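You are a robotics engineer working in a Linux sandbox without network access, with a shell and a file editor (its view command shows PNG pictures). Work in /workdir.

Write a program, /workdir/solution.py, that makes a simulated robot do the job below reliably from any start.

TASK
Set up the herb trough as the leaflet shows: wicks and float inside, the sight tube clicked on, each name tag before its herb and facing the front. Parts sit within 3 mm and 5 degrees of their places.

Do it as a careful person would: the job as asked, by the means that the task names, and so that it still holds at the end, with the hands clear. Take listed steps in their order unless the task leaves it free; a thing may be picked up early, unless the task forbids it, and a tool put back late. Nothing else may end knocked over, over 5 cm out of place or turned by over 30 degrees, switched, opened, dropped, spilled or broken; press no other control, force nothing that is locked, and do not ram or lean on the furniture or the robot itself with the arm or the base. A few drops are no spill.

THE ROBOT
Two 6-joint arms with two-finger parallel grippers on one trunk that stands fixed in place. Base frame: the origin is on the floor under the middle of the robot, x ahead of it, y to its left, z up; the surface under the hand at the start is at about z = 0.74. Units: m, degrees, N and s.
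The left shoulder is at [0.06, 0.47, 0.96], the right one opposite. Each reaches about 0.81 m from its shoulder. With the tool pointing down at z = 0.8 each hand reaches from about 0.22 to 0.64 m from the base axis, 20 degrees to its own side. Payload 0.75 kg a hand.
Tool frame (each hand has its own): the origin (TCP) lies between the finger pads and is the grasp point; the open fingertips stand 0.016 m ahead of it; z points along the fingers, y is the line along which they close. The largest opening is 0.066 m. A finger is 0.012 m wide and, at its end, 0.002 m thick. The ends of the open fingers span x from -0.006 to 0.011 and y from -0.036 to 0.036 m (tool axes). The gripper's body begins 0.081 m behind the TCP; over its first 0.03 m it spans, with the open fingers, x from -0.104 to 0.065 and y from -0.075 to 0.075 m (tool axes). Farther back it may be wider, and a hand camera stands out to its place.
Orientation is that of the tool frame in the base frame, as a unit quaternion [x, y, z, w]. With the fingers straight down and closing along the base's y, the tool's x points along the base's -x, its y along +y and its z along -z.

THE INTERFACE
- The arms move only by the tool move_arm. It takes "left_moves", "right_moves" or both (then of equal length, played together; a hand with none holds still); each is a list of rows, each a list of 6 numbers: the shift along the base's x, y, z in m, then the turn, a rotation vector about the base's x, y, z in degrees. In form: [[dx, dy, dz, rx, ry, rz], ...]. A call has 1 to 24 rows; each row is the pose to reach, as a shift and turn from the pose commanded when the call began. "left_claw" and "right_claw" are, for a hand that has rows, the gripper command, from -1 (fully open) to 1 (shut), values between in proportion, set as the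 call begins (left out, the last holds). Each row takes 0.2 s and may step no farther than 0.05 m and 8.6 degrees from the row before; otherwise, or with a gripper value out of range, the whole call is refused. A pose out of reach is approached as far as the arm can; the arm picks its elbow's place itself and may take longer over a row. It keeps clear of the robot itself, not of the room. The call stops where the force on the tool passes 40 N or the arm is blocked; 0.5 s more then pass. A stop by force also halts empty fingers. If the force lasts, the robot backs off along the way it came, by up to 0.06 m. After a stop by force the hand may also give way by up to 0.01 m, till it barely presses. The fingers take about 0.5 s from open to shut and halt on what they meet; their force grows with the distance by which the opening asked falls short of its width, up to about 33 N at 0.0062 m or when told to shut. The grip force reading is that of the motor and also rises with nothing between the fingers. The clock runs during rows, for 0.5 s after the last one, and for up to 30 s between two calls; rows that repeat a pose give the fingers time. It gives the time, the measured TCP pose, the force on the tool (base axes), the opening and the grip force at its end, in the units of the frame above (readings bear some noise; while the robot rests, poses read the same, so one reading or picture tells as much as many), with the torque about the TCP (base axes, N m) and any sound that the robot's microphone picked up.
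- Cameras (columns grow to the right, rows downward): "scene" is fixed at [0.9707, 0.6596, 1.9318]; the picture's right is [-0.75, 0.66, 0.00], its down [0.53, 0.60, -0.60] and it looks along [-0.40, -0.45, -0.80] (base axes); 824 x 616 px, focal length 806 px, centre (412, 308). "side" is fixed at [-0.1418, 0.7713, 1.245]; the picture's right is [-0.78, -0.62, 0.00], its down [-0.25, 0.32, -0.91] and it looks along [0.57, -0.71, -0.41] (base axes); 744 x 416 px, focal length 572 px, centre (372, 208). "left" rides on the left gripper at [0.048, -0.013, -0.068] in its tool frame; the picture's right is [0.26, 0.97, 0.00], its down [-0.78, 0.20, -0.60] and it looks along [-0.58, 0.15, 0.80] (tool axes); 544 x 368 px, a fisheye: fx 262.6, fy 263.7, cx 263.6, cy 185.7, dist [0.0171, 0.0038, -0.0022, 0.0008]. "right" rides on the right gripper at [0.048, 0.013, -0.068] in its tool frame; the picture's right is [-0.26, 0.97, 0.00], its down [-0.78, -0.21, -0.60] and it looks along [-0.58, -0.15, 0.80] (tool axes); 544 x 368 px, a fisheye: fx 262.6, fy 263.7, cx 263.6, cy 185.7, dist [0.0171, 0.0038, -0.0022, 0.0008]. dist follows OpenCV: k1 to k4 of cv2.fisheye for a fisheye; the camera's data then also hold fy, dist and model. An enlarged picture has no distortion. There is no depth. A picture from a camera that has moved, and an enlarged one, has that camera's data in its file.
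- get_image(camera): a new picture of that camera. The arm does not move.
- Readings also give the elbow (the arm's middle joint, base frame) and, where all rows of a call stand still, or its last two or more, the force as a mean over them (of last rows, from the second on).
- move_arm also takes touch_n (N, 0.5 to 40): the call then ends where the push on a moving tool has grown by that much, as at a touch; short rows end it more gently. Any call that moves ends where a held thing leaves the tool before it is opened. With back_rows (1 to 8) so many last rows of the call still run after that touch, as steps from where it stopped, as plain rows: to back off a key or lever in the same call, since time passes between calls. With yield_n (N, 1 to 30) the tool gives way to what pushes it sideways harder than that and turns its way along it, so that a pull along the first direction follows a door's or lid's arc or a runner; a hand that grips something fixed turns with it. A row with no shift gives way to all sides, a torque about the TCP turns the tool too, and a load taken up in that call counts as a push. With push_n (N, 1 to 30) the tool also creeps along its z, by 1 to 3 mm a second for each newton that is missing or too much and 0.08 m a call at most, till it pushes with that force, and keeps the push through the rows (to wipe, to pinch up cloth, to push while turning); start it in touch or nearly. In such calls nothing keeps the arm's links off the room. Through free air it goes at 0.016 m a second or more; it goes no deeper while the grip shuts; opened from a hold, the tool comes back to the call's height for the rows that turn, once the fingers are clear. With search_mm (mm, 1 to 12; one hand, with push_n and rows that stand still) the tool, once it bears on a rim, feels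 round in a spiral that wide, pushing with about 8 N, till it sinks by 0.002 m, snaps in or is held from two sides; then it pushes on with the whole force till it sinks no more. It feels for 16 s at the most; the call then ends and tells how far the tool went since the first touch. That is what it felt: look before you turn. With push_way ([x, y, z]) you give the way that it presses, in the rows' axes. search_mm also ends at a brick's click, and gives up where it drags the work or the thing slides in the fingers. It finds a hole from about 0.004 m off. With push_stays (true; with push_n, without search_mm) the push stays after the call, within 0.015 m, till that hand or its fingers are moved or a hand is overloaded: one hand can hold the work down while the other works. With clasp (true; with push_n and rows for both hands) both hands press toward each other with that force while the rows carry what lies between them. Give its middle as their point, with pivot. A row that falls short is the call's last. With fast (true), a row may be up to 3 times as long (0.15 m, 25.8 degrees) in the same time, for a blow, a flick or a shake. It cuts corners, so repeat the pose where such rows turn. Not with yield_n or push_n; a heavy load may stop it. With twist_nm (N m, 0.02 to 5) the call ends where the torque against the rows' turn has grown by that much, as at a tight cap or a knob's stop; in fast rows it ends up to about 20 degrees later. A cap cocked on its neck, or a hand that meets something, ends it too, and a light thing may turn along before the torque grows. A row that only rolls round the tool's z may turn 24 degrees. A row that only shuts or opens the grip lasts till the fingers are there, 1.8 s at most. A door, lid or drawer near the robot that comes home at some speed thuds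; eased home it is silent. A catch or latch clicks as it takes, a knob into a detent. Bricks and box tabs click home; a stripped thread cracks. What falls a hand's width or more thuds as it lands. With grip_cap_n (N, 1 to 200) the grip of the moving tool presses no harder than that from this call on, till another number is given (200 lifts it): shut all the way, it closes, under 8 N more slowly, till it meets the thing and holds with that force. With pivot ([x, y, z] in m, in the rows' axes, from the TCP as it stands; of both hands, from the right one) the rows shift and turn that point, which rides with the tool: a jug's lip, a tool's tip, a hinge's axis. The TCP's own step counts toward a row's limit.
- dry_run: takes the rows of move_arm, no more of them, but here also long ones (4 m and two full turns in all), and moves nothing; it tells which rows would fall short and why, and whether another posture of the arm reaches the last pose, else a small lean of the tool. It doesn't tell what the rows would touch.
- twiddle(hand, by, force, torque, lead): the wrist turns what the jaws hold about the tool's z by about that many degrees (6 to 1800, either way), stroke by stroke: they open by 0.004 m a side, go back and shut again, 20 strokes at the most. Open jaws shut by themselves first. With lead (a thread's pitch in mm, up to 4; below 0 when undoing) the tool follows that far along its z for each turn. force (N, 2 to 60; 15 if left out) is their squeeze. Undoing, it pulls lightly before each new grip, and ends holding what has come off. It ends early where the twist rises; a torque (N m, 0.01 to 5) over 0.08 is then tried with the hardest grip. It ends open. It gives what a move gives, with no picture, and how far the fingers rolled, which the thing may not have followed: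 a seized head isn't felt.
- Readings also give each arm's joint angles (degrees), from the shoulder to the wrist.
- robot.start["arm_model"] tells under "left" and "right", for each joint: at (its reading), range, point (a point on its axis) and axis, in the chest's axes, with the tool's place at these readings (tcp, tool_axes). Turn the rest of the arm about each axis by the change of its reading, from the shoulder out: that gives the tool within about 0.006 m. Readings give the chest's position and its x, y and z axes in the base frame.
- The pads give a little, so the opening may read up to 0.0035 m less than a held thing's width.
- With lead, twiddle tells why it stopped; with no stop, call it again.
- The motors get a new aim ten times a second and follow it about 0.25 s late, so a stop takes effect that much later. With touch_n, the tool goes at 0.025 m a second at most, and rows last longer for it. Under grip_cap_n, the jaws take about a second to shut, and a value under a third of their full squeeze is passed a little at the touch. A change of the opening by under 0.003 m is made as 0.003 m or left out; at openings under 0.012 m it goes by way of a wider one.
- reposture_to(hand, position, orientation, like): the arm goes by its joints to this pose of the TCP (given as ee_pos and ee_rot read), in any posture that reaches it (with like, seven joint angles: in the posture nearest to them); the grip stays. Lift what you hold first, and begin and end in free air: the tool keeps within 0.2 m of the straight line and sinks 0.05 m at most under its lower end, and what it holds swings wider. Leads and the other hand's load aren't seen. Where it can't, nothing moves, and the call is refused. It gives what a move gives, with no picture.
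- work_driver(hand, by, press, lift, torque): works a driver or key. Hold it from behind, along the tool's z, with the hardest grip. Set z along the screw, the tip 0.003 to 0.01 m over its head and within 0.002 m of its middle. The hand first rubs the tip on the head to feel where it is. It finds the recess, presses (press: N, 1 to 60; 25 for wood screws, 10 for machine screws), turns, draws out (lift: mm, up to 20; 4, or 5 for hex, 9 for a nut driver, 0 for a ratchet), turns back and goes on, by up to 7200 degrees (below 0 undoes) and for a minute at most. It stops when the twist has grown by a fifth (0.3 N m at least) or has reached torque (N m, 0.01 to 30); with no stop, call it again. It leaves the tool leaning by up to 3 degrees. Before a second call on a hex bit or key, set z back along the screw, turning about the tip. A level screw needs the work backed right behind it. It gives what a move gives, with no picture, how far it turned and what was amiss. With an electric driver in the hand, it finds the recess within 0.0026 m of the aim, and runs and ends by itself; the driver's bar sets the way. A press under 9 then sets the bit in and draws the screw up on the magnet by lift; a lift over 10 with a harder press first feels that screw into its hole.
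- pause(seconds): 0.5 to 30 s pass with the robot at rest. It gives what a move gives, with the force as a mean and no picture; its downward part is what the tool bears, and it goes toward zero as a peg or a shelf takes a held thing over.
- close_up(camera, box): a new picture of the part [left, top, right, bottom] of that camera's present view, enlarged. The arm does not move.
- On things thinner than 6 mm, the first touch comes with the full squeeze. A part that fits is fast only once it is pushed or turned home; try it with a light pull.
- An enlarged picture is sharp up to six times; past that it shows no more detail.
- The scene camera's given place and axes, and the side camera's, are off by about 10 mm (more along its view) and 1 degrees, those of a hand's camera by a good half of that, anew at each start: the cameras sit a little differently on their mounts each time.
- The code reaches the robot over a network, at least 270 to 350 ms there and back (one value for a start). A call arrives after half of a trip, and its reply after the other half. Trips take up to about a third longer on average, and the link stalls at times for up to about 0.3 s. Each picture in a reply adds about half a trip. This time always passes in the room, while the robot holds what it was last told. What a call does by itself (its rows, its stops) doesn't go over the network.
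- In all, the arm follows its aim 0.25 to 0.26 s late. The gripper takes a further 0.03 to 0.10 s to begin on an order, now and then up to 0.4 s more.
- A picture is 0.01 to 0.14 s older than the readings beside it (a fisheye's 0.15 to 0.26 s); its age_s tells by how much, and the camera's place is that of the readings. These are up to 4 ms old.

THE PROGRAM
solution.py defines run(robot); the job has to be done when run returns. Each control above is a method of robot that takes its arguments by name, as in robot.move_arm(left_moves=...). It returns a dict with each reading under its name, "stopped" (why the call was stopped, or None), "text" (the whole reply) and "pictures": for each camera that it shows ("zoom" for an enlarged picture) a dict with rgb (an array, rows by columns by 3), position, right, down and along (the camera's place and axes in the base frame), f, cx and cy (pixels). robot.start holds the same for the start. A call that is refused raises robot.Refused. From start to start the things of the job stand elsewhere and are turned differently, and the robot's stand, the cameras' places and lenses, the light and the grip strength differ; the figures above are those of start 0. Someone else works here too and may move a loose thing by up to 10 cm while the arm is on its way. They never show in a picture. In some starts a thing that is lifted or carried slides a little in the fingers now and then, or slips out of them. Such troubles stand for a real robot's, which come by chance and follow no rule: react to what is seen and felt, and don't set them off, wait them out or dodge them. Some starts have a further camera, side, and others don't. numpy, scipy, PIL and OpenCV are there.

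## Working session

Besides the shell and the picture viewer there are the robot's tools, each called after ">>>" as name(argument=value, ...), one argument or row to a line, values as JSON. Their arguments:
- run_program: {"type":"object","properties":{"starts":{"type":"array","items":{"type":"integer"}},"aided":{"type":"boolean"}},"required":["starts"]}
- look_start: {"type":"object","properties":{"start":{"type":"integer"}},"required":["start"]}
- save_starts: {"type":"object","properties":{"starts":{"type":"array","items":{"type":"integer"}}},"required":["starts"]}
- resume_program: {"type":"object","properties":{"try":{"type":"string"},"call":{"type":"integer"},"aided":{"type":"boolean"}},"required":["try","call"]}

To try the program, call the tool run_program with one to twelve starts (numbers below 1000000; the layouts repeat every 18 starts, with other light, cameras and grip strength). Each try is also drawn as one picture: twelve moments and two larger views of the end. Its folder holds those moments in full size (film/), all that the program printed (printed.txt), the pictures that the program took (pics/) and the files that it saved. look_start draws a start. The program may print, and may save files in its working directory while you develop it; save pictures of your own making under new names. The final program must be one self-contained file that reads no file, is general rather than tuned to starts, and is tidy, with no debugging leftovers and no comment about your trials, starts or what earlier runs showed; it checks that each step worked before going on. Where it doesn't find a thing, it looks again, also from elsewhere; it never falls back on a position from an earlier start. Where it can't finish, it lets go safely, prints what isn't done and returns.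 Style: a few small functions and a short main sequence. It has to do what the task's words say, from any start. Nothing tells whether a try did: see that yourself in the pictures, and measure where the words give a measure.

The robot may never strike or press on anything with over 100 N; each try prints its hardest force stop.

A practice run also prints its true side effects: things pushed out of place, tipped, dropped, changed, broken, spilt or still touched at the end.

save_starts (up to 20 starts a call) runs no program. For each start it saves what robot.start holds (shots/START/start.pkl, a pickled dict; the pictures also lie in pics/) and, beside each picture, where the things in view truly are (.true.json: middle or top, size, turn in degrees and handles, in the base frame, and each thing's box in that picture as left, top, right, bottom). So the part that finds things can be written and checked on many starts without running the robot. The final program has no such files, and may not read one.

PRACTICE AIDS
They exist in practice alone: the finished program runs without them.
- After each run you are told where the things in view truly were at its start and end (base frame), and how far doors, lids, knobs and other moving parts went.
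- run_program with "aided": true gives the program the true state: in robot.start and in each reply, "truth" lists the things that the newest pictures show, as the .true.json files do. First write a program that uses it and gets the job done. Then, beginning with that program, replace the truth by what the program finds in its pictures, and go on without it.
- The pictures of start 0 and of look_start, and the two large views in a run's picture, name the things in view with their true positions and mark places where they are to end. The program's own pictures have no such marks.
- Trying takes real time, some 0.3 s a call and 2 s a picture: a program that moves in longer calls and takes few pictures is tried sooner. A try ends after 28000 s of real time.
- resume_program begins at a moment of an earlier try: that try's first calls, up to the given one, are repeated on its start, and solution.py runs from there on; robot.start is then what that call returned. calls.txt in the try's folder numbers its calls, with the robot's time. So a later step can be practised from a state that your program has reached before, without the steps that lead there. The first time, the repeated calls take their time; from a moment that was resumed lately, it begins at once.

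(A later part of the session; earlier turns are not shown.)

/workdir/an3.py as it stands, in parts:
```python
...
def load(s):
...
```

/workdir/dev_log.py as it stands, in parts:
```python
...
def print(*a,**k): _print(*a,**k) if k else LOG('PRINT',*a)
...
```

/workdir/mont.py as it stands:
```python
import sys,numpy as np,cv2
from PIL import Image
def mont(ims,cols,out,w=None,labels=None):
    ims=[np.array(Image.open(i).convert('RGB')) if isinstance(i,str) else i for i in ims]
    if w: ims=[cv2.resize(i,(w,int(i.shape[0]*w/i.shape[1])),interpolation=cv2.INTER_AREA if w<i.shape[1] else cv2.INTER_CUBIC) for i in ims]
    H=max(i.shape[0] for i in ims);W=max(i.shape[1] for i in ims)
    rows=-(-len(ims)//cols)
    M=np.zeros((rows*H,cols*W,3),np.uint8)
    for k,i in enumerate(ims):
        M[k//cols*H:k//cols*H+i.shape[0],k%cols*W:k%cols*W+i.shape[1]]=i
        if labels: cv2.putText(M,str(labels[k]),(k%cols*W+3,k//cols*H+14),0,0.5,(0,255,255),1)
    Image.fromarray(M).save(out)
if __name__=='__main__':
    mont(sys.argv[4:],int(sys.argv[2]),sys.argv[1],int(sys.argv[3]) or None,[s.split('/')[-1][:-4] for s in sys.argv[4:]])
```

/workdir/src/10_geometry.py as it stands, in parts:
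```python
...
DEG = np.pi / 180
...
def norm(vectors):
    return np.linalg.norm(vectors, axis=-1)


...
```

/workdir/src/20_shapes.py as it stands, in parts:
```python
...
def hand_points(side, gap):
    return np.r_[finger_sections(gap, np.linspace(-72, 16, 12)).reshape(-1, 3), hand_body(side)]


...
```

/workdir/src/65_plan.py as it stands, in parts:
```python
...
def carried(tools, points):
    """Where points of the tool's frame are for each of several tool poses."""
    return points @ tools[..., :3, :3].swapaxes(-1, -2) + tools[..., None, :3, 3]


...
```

```bash
cd /workdir && cat src/80* dev_log.py fake.py par.sh build.py ed.py
```

```text
# ---------------------------------------------------------------- handling

def pick(bench, arm, part, grip, place):
    def tool(height=0.0):
        return shift(height * Z) @ part.pose @ grip.tool

    bench.go(arm, arm.chain.joints(tool(place.lift)), grip.opening)
    planned = tool()
    bench.confirm(part, arm.look(apply(part.pose, part.skin)))
    if abs(tool() - planned).max() > 0.3:
        raise Lost(part)
    if arm.gap > grip.opening + 2 * MM:
        arm.set_gap(grip.opening)
    arm.settle(tool(place.lift), PAD, 1.5 * MM, 4 * MM)
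    bench.views = []
    arm.glide(arm.line(tool(3 * MM)), speed=0.06)
    arm.settle(tool(), PAD, 1.2 * MM, 1.2 * MM)
    arm.set_gap(0)
    DEBUG('grip', part, arm)
    if abs(arm.gap - grip.width + 1.2 * MM) > 2 * MM + 0.03 * grip.width:
        raise Failed(f'the {part.name} was missed')
    offset = difference(shift(PAD), inv(arm.tool) @ tool() @ shift(PAD)) * [1, 0, 1, 0, 1, 0]
    arm.load, arm.hold, part.sunk = part, moved(shift(PAD), offset) @ shift(-PAD) @ inv(grip.tool), 0.0
    arm.follow(arm.line(shift(place.lift * Z) @ arm.tool), speed=0.06)
    bench.check_hold(arm, arm.look(apply(arm.tool @ arm.hold, part.skin)))


def lower(arm, depth):
    """Lowers the tool in short steps, so far or till its load bears on something; returns how much is missing."""
    start = arm.tool
    for down in np.linspace(0, depth, 2 + int(depth / (5 * MM)))[1:]:
        arm.follow(arm.line(shift(-down * Z) @ start), speed=0.03)
        sunk = start[2, 3] - arm.tool[2, 3]
        DEBUG('lower', arm, start, down)
        if sunk < down - 3 * MM:
            break
    return depth - sunk


def insert(arm, place, seated, entry):
    """Leads the held part through each gate of a place till the tool has its seated pose; returns whether it got there."""
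    part = arm.load

    def height():
        return apply(arm.tool, entry)[2] - apply(seated, entry)[2]

    for gate, floor in zip(place.gates, [*np.add(place.gates[1:], 4 * MM), -3 * MM]):
        arm.settle(shift((gate + 3 * MM) * Z) @ seated, entry, (0.8 if place.host else 2) * MM, 2 * MM, min(1.2 * DEG, MM / part.radius))
        DEBUG('above', part, arm, seated, entry)
        for wobbles in range(3):
            lower(arm, height() - floor)
            DEBUG('down', part, arm, seated, entry)
            if height() < max(floor, 0) + 3 * MM or not place.host or not part.fast and height() < gate - 2 * MM:
                break
            if wobbles == 2:
                return False
            arm.wobble()
    for push in (16, 24, 30):
        if not part.fast and place.host:
            arm.follow(arm.line(shift(-2 * MM * Z) @ arm.tool), speed=0.03, push=push)
            DEBUG('down', part, arm, seated, entry)
    return part.fast or not place.host


def put(bench, arm, grip, place, symmetry):
    part = arm.load

    def tool(height=0.0):
        return shift(height * Z) @ place.pose @ symmetry @ inv(arm.hold)

    bench.go(arm, arm.chain.joints(tool(place.lift)))
    for attempt in range(3):
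        for height in (place.gates[0] + 16 * MM, place.gates[0] + 3 * MM):
            view = arm.look()
            bench.check_hold(arm, view)
            if place.host and not isinstance(part, Deck):
                bench.confirm(place.host, view)
            arm.glide(arm.line(tool(height)), speed=0.08)
        if insert(arm, place, tool(), apply(arm.hold @ inv(symmetry), part.entry)):
            break
        arm.follow(arm.line(shift((tool(place.lift) - arm.tool)[2, 3] * Z) @ arm.tool), speed=0.06)
    else:
        raise Failed(f'the {part.name} does not go into its place')
    arm.follow([arm.joints])
    arm.load, part.pose, part.sunk = None, place.pose @ symmetry, place.gates[-1]
    arm.set_gap(grip.opening)
    arm.glide(arm.line(shift(place.lift * Z) @ arm.tool), speed=0.08)
    view = arm.look()
    if place.host:
        bench.follow(place.host, [view])
        part.pose = place.pose @ symmetry
    if bench.follow(part, [view], slack(1.5, 1, 0.5, 0.08 / part.radius)) < 0.65 or not place.holds(part):
        bench.doubtful.add(part)


def transfer(bench, part, goal, spare_places):
    """Makes the first of the moves that bring the part to its goal."""
    others, here = bench.others(part), Place(part.pose, gates=(part.sunk,))
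    if norm(part.pose[:3, 3] - goal.pose[:3, 3]) < 0.02:
        here.lift = goal.lift
    cost, moves = plan_moves(part, [here, goal], bench.arms, others, bench.clutter)
    if cost > 2 and not isinstance(part, Deck):
        stops = spare_places if isinstance(part, Tag) else resting_places(part, others, bench.clutter)
        cost, moves = plan_moves(part, [here, *stops, goal], bench.arms, others, bench.clutter)
    DEBUG('plan', part, cost, moves)
    if not moves:
        raise Failed(f'the {part.name} is out of reach')
    arm, grip, there, first, second = moves[0]
    part.pose = part.pose @ first
    pick(bench, arm, part, grip, here)
    try:
        put(bench, arm, grip, there, second)
    finally:
        if arm.load:
            put(bench, arm, grip, here, first)


def back_off(bench):
    """Opens both hands and raises them."""
    for arm in bench.arms:
        if arm.tool[2, 3] < REST[2] - 0.08:
            arm.load = None
            with contextlib.suppress(Failed):
                arm.set_gap(min(arm.gap + 10 * MM, WIDEST))
            with contextlib.suppress(Failed):
                arm.follow(arm.line(shift(0.04 * Z) @ arm.tool), speed=0.06)


def install(bench, part, goal, spare_places):
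    """Brings a part to its place, and begins anew whenever something goes wrong."""
    for _ in range(12):
        try:
            for doubted in bench.parts:
                if doubted in bench.doubtful:
                    bench.locate(doubted)
            if part.fast and goal.holds(part):
                bench.assembly[part] = bench.assembly[goal.host] @ inv(goal.host.pose) @ part.pose
                return
            transfer(bench, part, goal, spare_places)
        except Failed as trouble:
            DEBUG('TROUBLE', trouble)
            bench.doubtful |= {part, getattr(trouble, 'part', part)}
            back_off(bench)
    raise Failed(f'the {part.name} could not be put in its place')


def run(robot):
    robot = WRAP(robot)
    trough, deck, gauge, tube = Trough(), Deck(), Float(), Tube()
    pots, tags, wicks = [Pot(herb) for herb in HERBS], [Tag(herb) for herb in HERBS], [Wick() for _ in HERBS]
    bench = Bench(robot, [trough, deck, *pots, *tags, gauge, tube, *wicks])
    DEBUG('start', bench)
    bench.survey()
    DEBUG('bench', bench)

    def seat(host, at, height, gates, lift):
        return Place(shift(np.r_[at, height] * MM), host, np.multiply(gates, MM), lift * MM)

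    steps = [*((wick, seat(trough, at, 5, [11], 80)) for wick, at in zip(sorted(wicks, key=lambda w: -w.pose[1, 3]), POT_PLACES)),
             (gauge, seat(trough, GAUGE_PLACE, 5, [11.5], 80)), (deck, seat(trough, (0, 0), 58, [35, 8], 52)),
             (tube, seat(deck, GAUGE_PLACE, 15, [8], 40)),
             *((pot, seat(deck, at, -21, [36], 55)) for pot, at in zip(pots, POT_PLACES)),
             *((tag, seat(deck, at, 2, [13], 32)) for tag, at in zip(tags, TAG_PLACES))]
    for k, (part, goal) in enumerate(steps):
        install(bench, part, goal, [place for _, place in steps[k + 1:]])
    for arm in bench.arms:
        bench.park(arm)
import sys,os,pickle,time; sys.path.insert(0,'/workdir')
from rec import Rec
exec(open('/workdir/draw.py').read())
_D={}
def WRAP(robot):
    _D['r']=robot if type(robot).__name__ in('Replay','Fake') else Rec(robot);_D['f']=open('log.txt','w');os.makedirs('dbg',exist_ok=True);return _D['r']
def _s(d): return '(%s|%s)'%(' '.join('%.1f'%x for x in d[:3]/MM),' '.join('%.1f'%x for x in d[3:]/DEG))
def LOG(*a): print('#%d %.0fs'%(_D['r'].n,_D['r'].t),*a,file=_D['f'],flush=True)
def DEBUG(kind,*a):
    r=_D['r']
    if r.n>950 or getattr(r,'pics',0)>270: raise KeyboardInterrupt
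    if kind=='find': LOG(kind,a[0].name,'%.2f'%a[1],None if a[0].pose is None else (apply(a[0].pose,a[0].middle).round(3).tolist(),'' if a[0].upright else 'lying'))
    elif kind=='start': _D['b']=a[0]
    elif kind=='bench': pickle.dump([(x.chain.__dict__,x.mount,x.read_mount) for x in a[0].arms],open('cal.pkl','wb'))
    elif kind in('confirm','hold'):
        p,sh,d,V=a;LOG(' ',kind,p.name,len(V),'%.2f'%sh,_s(d))
        if V: cv2.imwrite('dbg/%03d_%s_%s.jpg'%(r.n,kind,p.name.replace(' ','')),np.hstack([cv2.resize(overlay(p,v,_D['b'].others(p)),(544,544)) if len(V)<5 else show(p,v,_D['b'].others(p),250) for v in V])[...,::-1])
    elif kind=='grip': LOG(' ',kind,'gap %.1f'%(a[1].gap/MM),a[1].reading[a[1].name+'_grip_force'])
    elif kind=='holds':
        if norm(a[1][:3])<.02: LOG(' ',kind,a[0].name,_s(a[1]))
    elif kind=='lower': _D.setdefault('low',[]).append('%.1f'%((a[0].tool[2,3]-a[1][2,3]+a[2])/MM))
    elif kind in('above','down'):
        p,arm,G,f=a;_D['floor']=G@arm.hold;t=arm.reading['text'];LOG(' ',kind,_s(difference(G@shift(f),arm.tool@shift(f))),np.round(arm.reading[arm.name+'_contact_force'],0),*[l for l in t.split('\n') if 'heard' in l.lower()],*_D.pop('low',[]))
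    elif kind=='plan':
        p,c,m=a;LOG(kind,p.name,'%.1f'%c,[(arm.name[0],int(g.width/MM),round(np.arcsin(-(pl.pose@s1@g.tool)[2,0])/DEG),pl.pose[:3,3].round(3).tolist()) for arm,g,pl,s0,s1 in m],'cpu %.0f'%time.process_time())
    elif kind!='cand': LOG(kind,*a)
_run=run;_print=print
def print(*a,**k): _print(*a,**k) if k else LOG('PRINT',*a)
def run(robot):
    import traceback
    try: _run(robot)
    except (Exception,KeyboardInterrupt) as e: LOG('CRASH',traceback.format_exc());_print('CRASH',repr(e))
    T=[l.split('TROUBLE')[1].strip() for l in open('log.txt') if 'TROUBLE' in l];_print(dict(collections.Counter(T)))
# dev only: runs solution.py's logic against a kinematic stand-in after replaying a recorded survey
import sys,os,pickle,time,numpy as np
os.environ['OPENBLAS_NUM_THREADS']='1'
sys.path.insert(0,'/workdir')
from rec import Replay,End
G={'__name__':'sol'};exec(compile(open('/workdir/solution.py').read(),'/workdir/solution.py','exec'),G);globals().update({k:v for k,v in G.items() if k[0]!='_'})
class Fake:
    class Refused(Exception): pass
    def __init__(s,d,trouble=0):
        s.R=Replay(d);s.start=s.R.start;s.n=0;s.t=0;s.N=sorted(s.R.files)[27]+1;s.cmd={};s.true=None;s.held={};s.rng=np.random.default_rng(trouble);s.trouble=trouble;s.gap={'left':.066,'right':.066}
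        s.arms=[Arm(s,n) for n in('left','right')];s.r=dict(s.start);s.cmd={a.name:a.command for a in s.arms};s.pic=s.R.get(s.N-1)['pictures']['zoom'];s.d=d;s.cal(s.arms,[])
    def cal(s,arms,V):
        for a,(c,m,rm) in zip(arms,pickle.load(open(s.d+'/cal.pkl','rb'))): a.chain=Chain(a.shoulder);a.chain.__dict__=c;a.mount=m;a.read_mount=rm
        for v in V: v.locate()
    def views(s,arms):
        V=[];old=[a.reading for a in arms]
        for n,(name,k,r) in enumerate(s.R.L[:s.N]):
            for a in arms:
                if a.name+'_moves' in k: a.reading=r
                if k.get('camera')==a.name: V.append(View(a,s.R.get(n)['pictures']['zoom']))
        for a,r in zip(arms,old): a.reading=r
        return V
    def move_arm(s,**k):
        s.n+=1
        if s.true is None and 'b' in G['_D'] and G['_D']['b'].clutter: s.true={p:p.pose for p in G['_D']['b'].parts if p.pose is not None}
        for a in s.arms:
            if a.name+'_moves' not in k: continue
            rows=np.array(k[a.name+'_moves']);d=np.diff(np.r_[0*rows[:1],rows],axis=0);assert len(rows)<=24 and norm(d[:,:3]).max()<=.05;s.t+=.2*len(rows)+.9
            s.cmd[a.name]=moved(s.cmd[a.name],rows[-1]*[1,1,1,DEG,DEG,DEG]);q=a.nominal.joints(s.cmd[a.name]);q=q-a.sag(q-a.sag(q));q=np.clip(a.joints,q-a.FRICTION,q+a.FRICTION)
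            if a.name in s.held:
                p,H=s.held[a.name];T=a.chain.tool(q)@H;fl=G['_D'].get('floor')
                e=None if fl is None else apply(fl,p.middle)-apply(T,p.middle)
                if fl is not None and norm(e[:2])<.01 and e[2]>0: q=a.chain.joints(shift(e[2]*Z)@a.chain.tool(q)) if e[2]<.002 else a.chain.joints(shift((apply(fl,p.middle)-apply(s.true[p],p.middle))*Z)@a.tool)
                s.true[p]=a.chain.tool(q)@H
                if s.trouble and s.rng.random()<.01: print('  [slip]',p.name);s.true[p]=shift(s.rng.uniform(-.02,.02,3)*[1,1,0])@s.origin;del s.held[a.name];s.gap[a.name]=0
            T=a.chain.tool(q)
            if a.name+'_claw' in k:
                g=(1-k[a.name+'_claw'])/2*.066;assert -1e-9<=g<=.0661
                if g<.001 and a.name not in s.held:
                    for p,P in s.true.items():
                        for gr in getattr(p,'grips',[]):
                            if (abs(P@p.symmetries@gr.tool-T)*[1,1,1,20]).max((1,2)).min()<.08: s.held[a.name]=(p,inv(T)@P);s.gap[a.name]=gr.width-.001;s.origin=P
                    if a.name not in s.held: s.gap[a.name]=0
                elif g>=.001: s.held.pop(a.name,None);s.gap[a.name]=g
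            T=a.nominal.tool(q);s.r={**s.r,a.name+'_ee_pos':T[:3,3],a.name+'_ee_rot':Rotation.from_matrix(T[:3,:3]).as_quat(),a.name+'_finger_gap':s.gap[a.name],'text':'heard: snap' if s.held and 'floor' in G['_D'] and abs(s.true[[*s.held.values()][0][0]]-G['_D']['floor'])[:3,3].max()<.002 and G['_D']['floor'][2,3]>.8 else ''};a.reading=s.r
        return s.r
    def close_up(s,camera,box):
        s.n+=1
        a=[a for a in s.arms if a.name==camera][0];C=a.read_pose()@a.read_mount;L=a.lens;c=np.array([L['cx'],L['cy']]);b=(np.reshape(box,(2,2))-c)/L['f'];b=np.tan(b);f=544/(b[1]-b[0]).max()
        return {'pictures':{'zoom':dict(rgb=s.pic['rgb'],position=C[:3,3],right=C[:3,0],down=C[:3,1],along=C[:3,2],f=f,cx=-b[0,0]*f,cy=-b[0,1]*f)}}
def patch(F):
    real={k:G[k] for k in('fit','seek','find')}
    def mk(name,reach):
        def f(part,views,others,*a,**k):
            if F.true is None: return real[name](part,views,others,*a,**k)
            if part not in F.true: return .1
            C=F.true[part]@part.symmetries;old=part.pose;T=C[abs(C-(np.eye(4) if old is None else old)).sum((1,2)).argmin()]
            if name!='find' and norm((T-old)[:3,3])>reach: return .1
            part.pose=T;n=sum(len(outline(part,v,others)[0]) for v in views)
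            if n<8: part.pose=None if name=='find' else old
            return .9*min(1,n/14)
        G[name]=f
    fl=G['face_lettering'];G['face_lettering']=lambda *a:fl(*a) if F.true is None else None
    mk('fit',.005);mk('seek',.015);mk('find',9)
if __name__=='__main__':
    a=sys.argv[1].split(':');d=os.path.abspath(a[0] if '/' in a[0] else f'runs/006_start{a[0]}');o='/tmp/fake_'+d.split('start')[-1];os.makedirs(o,exist_ok=True);os.chdir(o);F=Fake(d,int(a[1]) if a[1:] else 0);patch(F)
    G['calibrate']=F.cal;lk=Arm.look;Q=[]
    def look(a,*x):
        if F.true is not None: return lk(a,*x)
        if not Q: Q.extend(F.views(G['_D']['b'].arms))
        return Q.pop(0)
    Arm.look=look
    G['overlay']=lambda *a:np.zeros((2,2,3),np.uint8)
    G['run'](F);print(sys.argv[1],'calls',F.n,'sim %.0f cpu %.0f'%(F.t,time.process_time()))
#!/bin/bash
# par.sh script args... : runs the script on each arg, two at a time
s=$1; shift; printf '%s\n' "$@" | xargs -P2 -n1 timeout 500 python3 $s 2>&1
import glob,sys
s=''.join(open(f).read() for f in sorted(glob.glob('/workdir/src/[0-9]*.py')))
for d in sys.argv[1:]: s+='\n\n'+open(d).read()
open('/workdir/solution.py','w').write(s);compile(s,'solution.py','exec');print(s.count('\n'),'lines')
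def sub(f,a,b,n=1):
    f=f if '/' in f or f.endswith('.py') else __import__('glob').glob('/workdir/src/'+f+'*.py')[0]
    s=open(f).read();assert a in s,(f,a);assert n==0 or s.count(a)==1,(f,a,s.count(a));open(f,'w').write(s.replace(a,b))
```

View /workdir/start0/pics/000_scene.png

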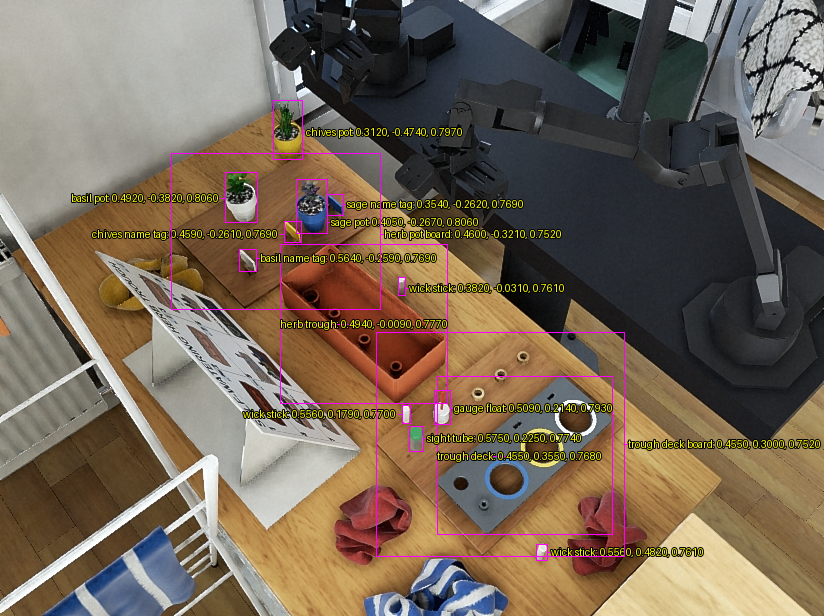

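```bash
cd /workdir && cat dev_exp.py rec.py off.py tr.py replay.py; ls runs | tr '\n' ' '
```

```text
import pickle
def run(robot):
    if robot.start['time_s']>1:
        def T(r): return [(x['name'][-4:],x['centre'],x['tilt']) for x in r.get('truth',[]) if x['name'] in('sight tube','trough deck')]
        print(T(robot.start),robot.start['right_ee_pos'])
        r=robot.move_arm(right_moves=[[0]*6]*3,push_n=20,search_mm=5,push_way=[0,0,-1])
        print(T(r),r['time_s']-robot.start['time_s'],r['right_ee_pos'],r['right_contact_force'],[l for l in r['text'].split('\n') if not l.startswith(('left','right_','chest','time_s'))]);return
    arm=Arm(robot,'left');o=Arm(robot,'right');o.glide([o.posture(*REST)]);arm.glide([arm.posture(*REST)]);rng=np.random.default_rng(0);D=[]
    while len(D)<700:
        T=shift(rng.uniform([.2,-.1,.77],[.42,.68,.95]))@turn('z',rng.uniform(0,6.28))@turn('y',np.pi-rng.uniform(0,63)*DEG)@turn('z',rng.uniform(0,6.28))
        q=arm.chain.joints(T)
        if not arm.chain.allows(q) or apply(T,-.2*Z)[0]>.27: continue
        P=arm.chain.tool(np.linspace(arm.joints,q,9)[1:])
        try: t=robot.dry_run(left_moves=[(difference(arm.command,p)/[1,1,1,DEG,DEG,DEG]).tolist() for p in P])['text']
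        except robot.Refused as e: t='REFUSED '+str(e)
        D.append((T,q,t))
    pickle.dump(D,open('dry.pkl','wb'))
# dev only: records every call of a run so that it can be replayed offline
import pickle,time,glob,cv2,numpy as np
class Rec:
    def __init__(s,robot):
        s._r=robot;s.start=robot.start;s.Refused=robot.Refused;s.f=open('rec.pkl','wb');s.n=0;s.pics=0;s.put('start',{},robot.start);s.t=0
    def put(s,name,k,r):
        r=dict(r);r['pictures']={c:{**p,'rgb':cv2.imencode('.png',p['rgb'],[cv2.IMWRITE_PNG_COMPRESSION,1])[1] if name=='start' else None} for c,p in r.get('pictures',{}).items()}
        pickle.dump((name,k,r),s.f);s.f.flush()
    def __getattr__(s,name):
        def call(**k):
            r=getattr(s._r,name)(**k);s.n+=1;s.pics+=name=='close_up';s.put(name,k,r);s.t=r.get('time_s',s.t);s.last=r;return r
        return call
def records(d):
    f=open(d+'/rec.pkl','rb');L=[]
    try:
        while True: L.append(pickle.load(f))
    except (EOFError,pickle.UnpicklingError): return L
class End(BaseException): pass
class Replay:
    class Refused(Exception): pass
    def __init__(s,d):
        s.d=d;s.L=records(d);s.n=s.pics=0;s.start=s.L[0][2];s.t=0
        s.files=dict(zip([n for n,e in enumerate(s.L) if e[0]=='close_up'],sorted(glob.glob(d+'/pics/*_zoom.png'),key=lambda f:int(f.split('/')[-1].split('_')[0]))))
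        for p in s.start['pictures'].values(): p['rgb']=cv2.imdecode(p['rgb'],1)
    def get(s,n):
        r=dict(s.L[n][2]);r['pictures']={c:{**p,'rgb':cv2.imread(s.files[n])[...,::-1].copy()} for c,p in r['pictures'].items()};return r
    def __getattr__(s,name):
        def call(**k):
            s.n+=1
            if s.n>=len(s.L) or s.L[s.n][0]!=name: raise End(s.n)
            r=s.get(s.n);s.t=r.get('time_s',s.t);s.last=r;return r
        return call
# offline helpers
import glob,pickle,sys,time,os
os.environ['OPENBLAS_NUM_THREADS']='1'
for _f in sorted(glob.glob('/workdir/src/[0-9]*.py')): exec(compile(open(_f).read(),_f,'exec'))
from mont import mont
np.set_printoptions(precision=2,suppress=True,linewidth=220)
class FakeArm:
    def __init__(s,name,start):
        s.name=name;s.shoulder=np.array([.06,.47 if name=='left' else -.47,.96]);s.nominal=Chain(s.shoulder);s.chain=Chain(s.shoulder);s.r=start
        s.read_mount=inv(s.read_pose())@reported_camera(start['pictures'][name]);s.mount=s.read_mount
    @property
    def gap(s): return s.r[s.name+'_finger_gap']
    def read_pose(s):
        T=shift(s.r[s.name+'_ee_pos']);T[:3,:3]=Rotation.from_quat(s.r[s.name+'_ee_rot']).as_matrix();return T
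def load5(s):
    L=pickle.load(open(f'/workdir/runs/005_start{s}/log.pkl','rb'))
    arms={h:FakeArm(h,L['start']) for h in('left','right')};V=[]
    for p in L['pics']:
        if p['cam'] in arms:
            arms[p['cam']].r=p['r'];v=View(arms[p['cam']],p['pic']);v.tag=p['tag'];V.append(v)
    return list(arms.values()),V,L['start']['truth']
def load5c(s):
    arms,V,tr=load5(s)
    for a,(c,m,rm) in zip(arms,pickle.load(open(f'/workdir/data/cal{s}.pkl','rb'))): a.chain.__dict__=c;a.mount=m;a.read_mount=rm
    for v in V: v.locate()
    return arms,V,tr
exec(open('/workdir/draw.py').read())
from rec import Replay,End,records
def load6(d):
    R=Replay(d);arms=[Arm(R,n) for n in('left','right')];V=[]
    for n,(name,k,r) in enumerate(R.L):
        for a in arms:
            if a.name+'_moves' in k: a.reading=r
            if k.get('camera')==a.name and len(V)<28: V.append(View(a,R.get(n)['pictures']['zoom']))
    if not os.path.exists(d+'/cal.pkl'):
        calibrate(arms,V);pickle.dump([(a.chain.__dict__,a.mount,a.read_mount) for a in arms],open(d+'/cal.pkl','wb'))
    for a,(c,m,rm) in zip(arms,pickle.load(open(d+'/cal.pkl','rb'))): a.chain=Chain(a.shoulder);a.chain.__dict__=c;a.mount=m;a.read_mount=rm
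    for v in V: v.locate()
    return arms,V,R.start.get('truth')
def DEBUG(*a): pass
def all_parts(): return [Trough(),Deck(),*map(Pot,HERBS),*map(Tag,HERBS),Float(),Tube(),Wick(),Wick(),Wick()]
def found(s):
    P=all_parts()
    for p,T in zip(P,pickle.load(open(f'/workdir/data/found{s}.pkl','rb'))): p.pose=T
    return P
def load_views(d,ns):
    R=Replay(d);arms=[Arm(R,n) for n in('left','right')];V={}
    for a,(c,m,rm) in zip(arms,pickle.load(open(d+'/cal.pkl','rb'))): a.chain=Chain(a.shoulder);a.chain.__dict__=c;a.mount=m;a.read_mount=rm
    for n,(name,k,r) in enumerate(R.L):
        for a in arms:
            if a.name+'_moves' in k: a.reading=r
            if k.get('camera')==a.name and n in ns: g=R.get(n);V[n]=View(a,g['pictures']['zoom']);V[n].truth=g.get('truth');V[n].box=k['box'];V[n].arm_tool=a.tool
    return [V[n] for n in ns]
import sys
from rec import records
L=records(sys.argv[1]);last={}
for n in range(int(sys.argv[2]),min(len(L),int(sys.argv[3]))):
    for name in sys.argv[4:]:
        t=[(x['centre'],x.get('yaw'),x.get('tilt')) for x in L[n][2].get('truth') or [] if x['name'].endswith(name)]
        if t and t!=last.get(name): print(n,name,*t);last[name]=t
# dev only: replays a recorded run through its own solution.py up to call N; leaves the globals in G
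import sys,os,pickle
os.environ['OPENBLAS_NUM_THREADS']='1'
sys.path.insert(0,'/workdir')
from rec import Replay,End
def replay(d,n,hook=None):
    d=os.path.abspath(d);G={'__name__':'sol'};exec(compile(open(d+'/solution.py').read(),d+'/solution.py','exec'),G)
    R=Replay(d);R.L=R.L[:n+1];o='/tmp/replay_'+d.split('/')[-1];os.makedirs(o,exist_ok=True);os.chdir(o)
    def cal(arms,V):
        for a,(c,m,rm) in zip(arms,pickle.load(open(d+'/cal.pkl','rb'))): a.chain=G['Chain'](a.shoulder);a.chain.__dict__=c;a.mount=m;a.read_mount=rm
        for v in V: v.locate()
    G['calibrate']=cal
    if hook: hook(G)
    try: G['run'](R)
    except End: pass
    os.chdir('/workdir');return G
002_start16 003_start0 003_start3 004_start16 005_start1 005_start10 005_start16 005_start17 005_start5 005_start8 006_start0 006_start1 006_start2 006_start3 006_start4 006_start5 006_start6 006_start7 006_start8 007_start3 007_start8 008_start3 008_start8 009_start3 010_start0 010_start3 010_start8 011_start1 011_start10 011_start12 011_start14 011_start17 011_start7 012_start7 013_start1 
```

```bash
cd /workdir && cat > t_body.py <<'E'
from off import *
D=pickle.load(open('runs/013_start1/dry.pkl','rb'))
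import collections,re
print(collections.Counter(re.sub(r'[-\d.]+','#',t)[:200] for _,_,t in D).most_common(4))
D=[d for d in D if 'joint 6' not in d[2] or 'body' in d[2]]
T=np.array([d[0] for d in D]);q=np.array([d[1] for d in D]);y=np.array(['body' in d[2] for d in D])
print([d[2] for d in D if 'body' in d[2]][:2])
H=hand_points(1,.066);P=carried(T,H)
def box(P,x0,z1,z0=0): return np.maximum(np.maximum(P[...,0]-x0,P[...,2]-z1),z0-P[...,2]).min(1)
def cyl(P,r,z1): return np.maximum(norm(P[...,:2]-[.06,.47])-r,P[...,2]-z1).min(1)
R=[]
for x0 in np.arange(.08,.24,.01):
  for z1 in np.arange(.82,1.0,.01):
    b=box(P,x0,z1)<0
    for r in (0,.06,.08,.1,.12):
      for z2 in (.98,1.02,1.1):
        p=b|(cyl(P,r,z2)<0);R.append(((p!=y).sum(),(y&~p).sum(),round(x0,3),round(z1,3),r,z2))
print(len(y),y.sum());print(sorted(R)[:8])
E
timeout 550 python3 t_body.py
```

```text
[('every row is in reach', 487), ("left hand would fall short: row # (row #: the arm would meet the robot's body; short by # m and # degrees; no clear posture reaches the last pose from here; it does with the tool turned by [#, #, #] d", 47), ('left hand would fall short: row # (row #: joint # at its end (# is at the shoulder); short by # m and # degrees; another posture of the arm reaches the last pose)', 38), ('left hand would fall short: row #, # (row #: joint # at its end (# is at the shoulder); short by # m and # degrees; another posture of the arm reaches the last pose)', 35)]
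["left hand would fall short: row 7, 8 (row 7: the arm would meet the robot's body; short by 0.013 m and 8.0 degrees; no clear posture reaches the last pose from here; it does with the tool turned by [-19.0, 23.0, 3.0] degrees about the base axes)", "left hand would fall short: row 8 (row 8: the arm would meet the robot's body; short by 0.006 m and 0.0 degrees; no clear posture reaches the last pose from here; it does with the tool turned by [-14.0, 5.0, 1.0] degrees about the base axes)"]
590 97
[(np.int64(26), np.int64(10), np.float64(0.18), np.float64(0.83), 0.06, 0.98), (np.int64(29), np.int64(10), np.float64(0.18), np.float64(0.83), 0.06, 1.02), (np.int64(29), np.int64(15), np.float64(0.18), np.float64(0.83), 0, 0.98), (np.int64(29), np.int64(15), np.float64(0.18), np.float64(0.83), 0, 1.02), (np.int64(29), np.int64(15), np.float64(0.18), np.float64(0.83), 0, 1.1), (np.int64(30), np.int64(18), np.float64(0.17), np.float64(0.84), 0.06, 0.98), (np.int64(31), np.int64(9), np.float64(0.18), np.float64(0.83), 0.06, 1.1), (np.int64(33), np.int64(7), np.float64(0.18), np.float64(0.83), 0.08, 0.98)]
```

```bash
cd /workdir && cat > t_body.py <<'E'
from off import *
D=pickle.load(open('runs/013_start1/dry.pkl','rb'))
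D=[d for d in D if 'joint 6' not in d[2] and ('body' not in d[2] or '8 (' in d[2])]
T=np.array([d[0] for d in D]);q=np.array([d[1] for d in D]);y=np.array(['body' in d[2] for d in D])
H=hand_points(1,.066);P=carried(T,H)
def box(P,x0,z1,z0=0): return np.maximum(np.maximum(P[...,0]-x0,P[...,2]-z1),z0-P[...,2]).min(1)
def cyl(P,r,z1): return np.maximum(norm(P[...,:2]-[.06,.47])-r,P[...,2]-z1).min(1)
fold=q[:,4]+25*DEG*np.maximum(-np.cos(q[:,5]),0)>127*DEG
print('folded',fold.sum(),(fold&y).sum())
C={(r,z2):cyl(P,r,z2)<0 for r in (0,.05,.06,.07,.08,.1,.12,.14) for z2 in (.86,.9,.94,.98,1.02,1.1)}
R=[]
for x0 in np.arange(.14,.26,.005):
  for z1 in np.arange(.76,.9,.005):
    b=box(P,x0,z1)<0
    for k,c in C.items():
        p=(b|c)[~fold];Y=y[~fold];R.append((int((p!=Y).sum()+2*(Y&~p).sum()),int((Y&~p).sum()),float(round(x0,3)),float(round(z1,3)),k))
print(len(y),y.sum());print(*sorted(R)[:8],sep='\n')
_,_,x0,z1,k=sorted(R)[0];p=(box(P,x0,z1)<0)|C[k]
for i in np.flatnonzero(y&~p&~fold): print(T[i,:3,3],(q[i]/DEG).round(),box(P,x0,z1)[i].round(3),cyl(P,*k)[i].round(3),D[i][2][28:120])
E
timeout 550 python3 t_body.py
```

```text
folded 2 0
590 97
(37, 7, 0.18, 0.83, (0.1, 0.9))
(41, 7, 0.185, 0.825, (0.1, 0.9))
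(44, 7, 0.18, 0.835, (0.1, 0.9))
(44, 9, 0.175, 0.84, (0.1, 0.9))
(44, 9, 0.18, 0.83, (0.08, 0.94))
(45, 4, 0.18, 0.83, (0.1, 0.94))
(45, 7, 0.185, 0.83, (0.1, 0.9))
(45, 8, 0.185, 0.825, (0.08, 0.94))
[0.26 0.47 0.87] [  24.  -26.  160.  -41.   39. -123.] 0.051 0.007 row 8 (row 8: the arm would meet the robot's body; short by 0.009 m and 10.0 degrees; no cle
[0.24 0.53 0.88] [  38.  -33.  159.  -28.   45. -130.] 0.044 0.03 row 8 (row 8: the arm would meet the robot's body; short by 0.003 m and 39.0 degrees; no cle
[0.22 0.25 0.83] [-57.   2. 139.   8.  36. 130.] 0.013 0.073 row 8 (row 8: the arm would meet the robot's body; short by 0.007 m and 67.0 degrees; anothe
[0.21 0.34 0.91] [  16.  -10.  158.  -58.   75. -129.] 0.045 0.024 row 8 (row 8: the arm would meet the robot's body; short by 0.001 m and 65.0 degrees; no cle
[0.21 0.49 0.84] [ 14. -24. 161.  -5.  39.  15.] 0.013 0.002 row 8 (row 8: the arm would meet the robot's body; short by 0.007 m and 0.0 degrees; no clea
[0.21 0.17 0.85] [-62.  12. 119.  -4.  52. 135.] 0.011 0.154 row 8 (row 8: the arm would meet the robot's body; short by 0.009 m and 72.0 degrees; anothe
[0.24 0.3  0.85] [-69. -11. 163.  88.  32.  45.] 0.022 0.004 row 8 (row 8: the arm would meet the robot's body; short by 0.008 m and 58.0 degrees; anothe
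```

```bash
cd /workdir && cat runs/012_start7/printed.txt | cut -c1-900; for d in runs/010_start3 runs/009_start3 runs/008_start3; do echo $d; grep -n -i "TROUBLE\|CRASH\|slip" $d/log.txt | head -8; done; grep -h TROUBLE runs/011*/log.txt | sed 's/^#[0-9]* [0-9]*s//' | cut -c1-150 | sort | uniq -c | sort -rn | head -20; cat draw.py mont.py t_find.py
```

```text
[('deck', [0.487, -0.059, 0.809], 0), ('tube', [0.511, -0.18, 0.848], 1)] [0.5146, -0.1865, 0.866]
[('deck', [0.488, -0.064, 0.809], 0), ('tube', [0.51, -0.182, 0.838], 0)] 16.399999999999977 [0.5134, -0.1888, 0.8546] [-0.6, -0.7, 1.4] ["right joints allow a turn about the tool's z of: [50.0, -290.0]", 'the right tool went since the first touch: [-0.0019, -0.0031, -0.0084]', 'heard: snap', 'stopped in row 3 (right hand): it sank and bears again, or is held from two sides; the commanded pose is now the measured one']
runs/010_start3
runs/009_start3
runs/008_start3
     25  TROUBLE the wick is out of reach
     12  TROUBLE the left arm was stopped: out of reach
     11  TROUBLE the wick was not found
     10  TROUBLE the basil pot was not found
      6  TROUBLE the right arm was stopped: out of reach
      5  TROUBLE the sage pot was not found
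def crop(v,P,half,size=400,gamma=1):
    """view re-aimed at the point P, half = half width in m at that point"""
    import copy
    w=copy.copy(v);z=unit(P-v.eye);x=unit(np.cross(v.pose[:3,1],z));w.pose=v.pose.copy();w.pose[:3,:3]=np.c_[x,np.cross(z,x),z]
    w.focal=size/2/half*norm(P-v.eye);w.centre=np.array([size/2-.5]*2)
    px=np.stack(np.meshgrid(np.arange(size),np.arange(size)),-1).astype(float)
    m=v.pixels(w.rays(px)@w.pose[:3,:3].T+v.eye).astype(np.float32)
    w.rgb=(255*(cv2.remap(v.rgb,m,None,cv2.INTER_CUBIC)/255)**gamma).astype(np.uint8);return w
def line(w,P,col=(0,255,0),closed=False):
    cv2.polylines(w.rgb,[np.clip(w.pixels(P)*16,-1e6,1e6).round().astype(np.int32)],closed,col,1,cv2.LINE_AA,4)
def dots(w,P,col=(0,255,0),r=1):
    for p in w.pixels(np.atleast_2d(P)):
        if abs(p).max()<1e4: cv2.circle(w.rgb,tuple(int(x) for x in (p*16).round()),int(r*16),col,-1,cv2.LINE_AA,4)
def show(part,v,others=(),size=190,k=1.4):
    w=crop(v,apply(part.pose,part.middle),part.radius*k,size);P,N,C=outline(part,v,list(others))
    if len(P):
        sl,m,c,b=nearest_edges(part,v,P,N,C,1.2*MM);ok=(abs(m)<2.5*b)&(c>.4);P=apply(part.pose,P)
        if ok.any(): dots(w,P[ok],(0,255,0),.7)
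        if (~ok).any(): dots(w,P[~ok],(0,0,255),.7)
    return w.rgb

def overlay(part,v,others=()):
    import copy
    w=copy.copy(v);w.rgb=np.ascontiguousarray(v.rgb).copy();P,N,C=outline(part,v,list(others))
    if len(P):
        sl,m,c,b=nearest_edges(part,v,P,N,C,1.2*MM);ok=(abs(m)<2.5*b)&(c>.4);P=apply(part.pose,P)
        if ok.any(): dots(w,P[ok],(0,255,0),1.5)
        if (~ok).any(): dots(w,P[~ok],(0,0,255),1.5)
    return w.rgb
import sys,numpy as np,cv2
from PIL import Image
def mont(ims,cols,out,w=None,labels=None):
    ims=[np.array(Image.open(i).convert('RGB')) if isinstance(i,str) else i for i in ims]
    if w: ims=[cv2.resize(i,(w,int(i.shape[0]*w/i.shape[1])),interpolation=cv2.INTER_AREA if w<i.shape[1] else cv2.INTER_CUBIC) for i in ims]
    H=max(i.shape[0] for i in ims);W=max(i.shape[1] for i in ims)
    rows=-(-len(ims)//cols)
    M=np.zeros((rows*H,cols*W,3),np.uint8)
    for k,i in enumerate(ims):
        M[k//cols*H:k//cols*H+i.shape[0],k%cols*W:k%cols*W+i.shape[1]]=i
        if labels: cv2.putText(M,str(labels[k]),(k%cols*W+3,k//cols*H+14),0,0.5,(0,255,255),1)
    Image.fromarray(M).save(out)
if __name__=='__main__':
    mont(sys.argv[4:],int(sys.argv[2]),sys.argv[1],int(sys.argv[3]) or None,[s.split('/')[-1][:-4] for s in sys.argv[4:]])
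import off
from off import *
from tab import truth
def mine(p,tr): return [t for t in tr if p.name.split()[0] in t['name'] and p.name.split()[-1] in t['name'] and 'board' not in t['name'] and not(p.name=='trough' and 'deck' in t['name'])]
def gauge(A,B):
    a,b=A.mean(0),B.mean(0);R=Rotation.align_vectors(B-b,A-a)[0].as_matrix();G=shift(b-R@a);G[:3,:3]=R;return G
if __name__=='__main__':
  for s in sys.argv[1:]:
    d=s if '/' in s else f'runs/006_start{s}';s=int(d.split('start')[-1])
    arms,V,_=load6(d) if os.path.exists(d) else load5c(s);tr=truth(s%18);V=[v for v in V if v.focal<400]
    t=time.time()
    parts=[Trough(),Deck(),*map(Pot,HERBS),*map(Tag,HERBS),Float(),Tube(),Wick(),Wick(),Wick()];known=[];out=[];A=[];B=[]
    for p in parts:
        near=lambda:min((t['centre'] for t in mine(p,tr)),key=lambda c:norm(apply(p.pose,p.middle)-c))
        log=[];off.DEBUG=lambda _,p,sh:log.append('%d'%(sh*100)+'*'*int(norm(apply(p.pose,p.middle)-near())<.02))
        if find(p,V,known,[TABLE,BOARD+.001]+[.757]*(p.name=='deck'))>.5:
            known.append(p);c=apply(p.pose,p.middle);bad=norm(c-near())>.02
            if not bad: A.append(c);B.append(near())
            k=np.argmax([int(l.strip('*')) for l in log]);out.append('%s%s:%d:%s/%d'%(p.name[:2]+p.name[-1:],'!!!'*int(bad),k,log[k].strip('*'),max([0]+[int(l) for l in log if '*' not in l])))
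        else: out.append('%s MISSING[%s]'%(p.name,','.join(log)))
    A,B=np.array(A),np.array(B);G=gauge(A,B)
    print(s,'t %.0f'%(time.time()-t),'raw %.0f res %.1f'%(norm(A-B).max()/MM,norm(apply(G,A)-B).max()/MM),' '.join(out))
    pickle.dump([p.pose for p in parts],open(f'data/found{s}.pkl','wb'))grep: runs/009_start3/log.txt: No such file or directory
```

```bash
cd /workdir && ls shots/10 shots/10/pics; ./par.sh t_find.py runs/011_start10 runs/011_start14 runs/011_start17 runs/011_start12 5 runs/011_start7 runs/011_start1; python3 - <<'E'
from mont import *
import glob
ims=[np.array(Image.open(glob.glob(f'shots/{s}/pics/*scene.png')[0]).convert('RGB'))[80:616,60:780] for s in (10,14,17,12)]
mont(ims,2,'v/hard.png',None,[10,14,17,12])
E
```

```text
shots/10:
pics
start.pkl

shots/10/pics:
000_left.json
000_left.png
000_left.true.json
000_right.json
000_right.png
000_right.true.json
000_scene.json
000_scene.png
000_scene.true.json
000_side.json
000_side.png
000_side.true.json
10 t 16 raw 5 res 1.0 trh:1:88/0 dek:0:95/19 bat:0:95/22 cht:0:94/26 sat:0:94/15 bag:0:99/41 chg:0:98/43 sag:0:95/17 flt:0:94/20 sie:0:97/46 wik:0:97/7 wik:0:95/7 wik!!!:27:62/62
14 t 17 raw 7 res 1.1 trh:1:81/37 dek:0:96/0 bat:0:80/22 cht:0:93/37 sat:0:87/23 bag:1:99/14 chg:0:98/27 sag:1:91/27 flt:0:95/22 sie:0:97/46 wik:0:98/26 wik:13:86/46 wik!!!:16:60/60
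17 t 16 raw 4 res 1.4 trh:0:85/0 dek:1:97/0 bat:0:93/20 cht:0:91/23 sat:15:84/53 bag:2:99/22 chg:0:98/40 sag:1:91/0 flt:0:93/18 sie:0:93/44 wik:0:94/15 wik:0:93/15 wik:12:88/38
12 t 15 raw 7 res 1.3 trh:2:89/0 dek:1:96/11 bat:0:96/27 cht:13:79/34 sat:0:87/26 bag:1:99/51 chg:0:99/37 sag:0:95/0 flt:0:96/22 sie:0:95/46 wik:2:98/0 wik:1:94/16 wik:0:93/17
5 t 17 raw 6 res 1.3 trh:0:87/0 dek:1:97/27 bat:15:75/31 cht:0:95/29 sat:11:88/39 bag:1:98/49 chg:0:99/35 sag:0:97/27 flt:0:93/23 sie:0:97/64 wik:2:95/0 wik:0:92/17 wik:0:91/17
7 t 16 raw 14 res 1.7 trh:0:87/0 dek:1:97/25 bat:0:86/22 cht:10:76/55 sat:0:81/24 bag:1:99/26 chg:0:98/39 sag:0:93/37 flt:0:95/22 sie:0:97/56 wik:1:98/0 wik:0:97/12 wik:0:84/16
1 t 15 raw 8 res 1.1 trh:1:84/35 dek:1:95/27 bat:0:92/26 cht:0:95/23 sat:0:91/22 bag:0:99/24 chg:0:97/29 sag:0:97/10 flt:9:89/24 sie:0:93/53 wik:1:98/28 wik:0:95/28 wik:12:87/52
```

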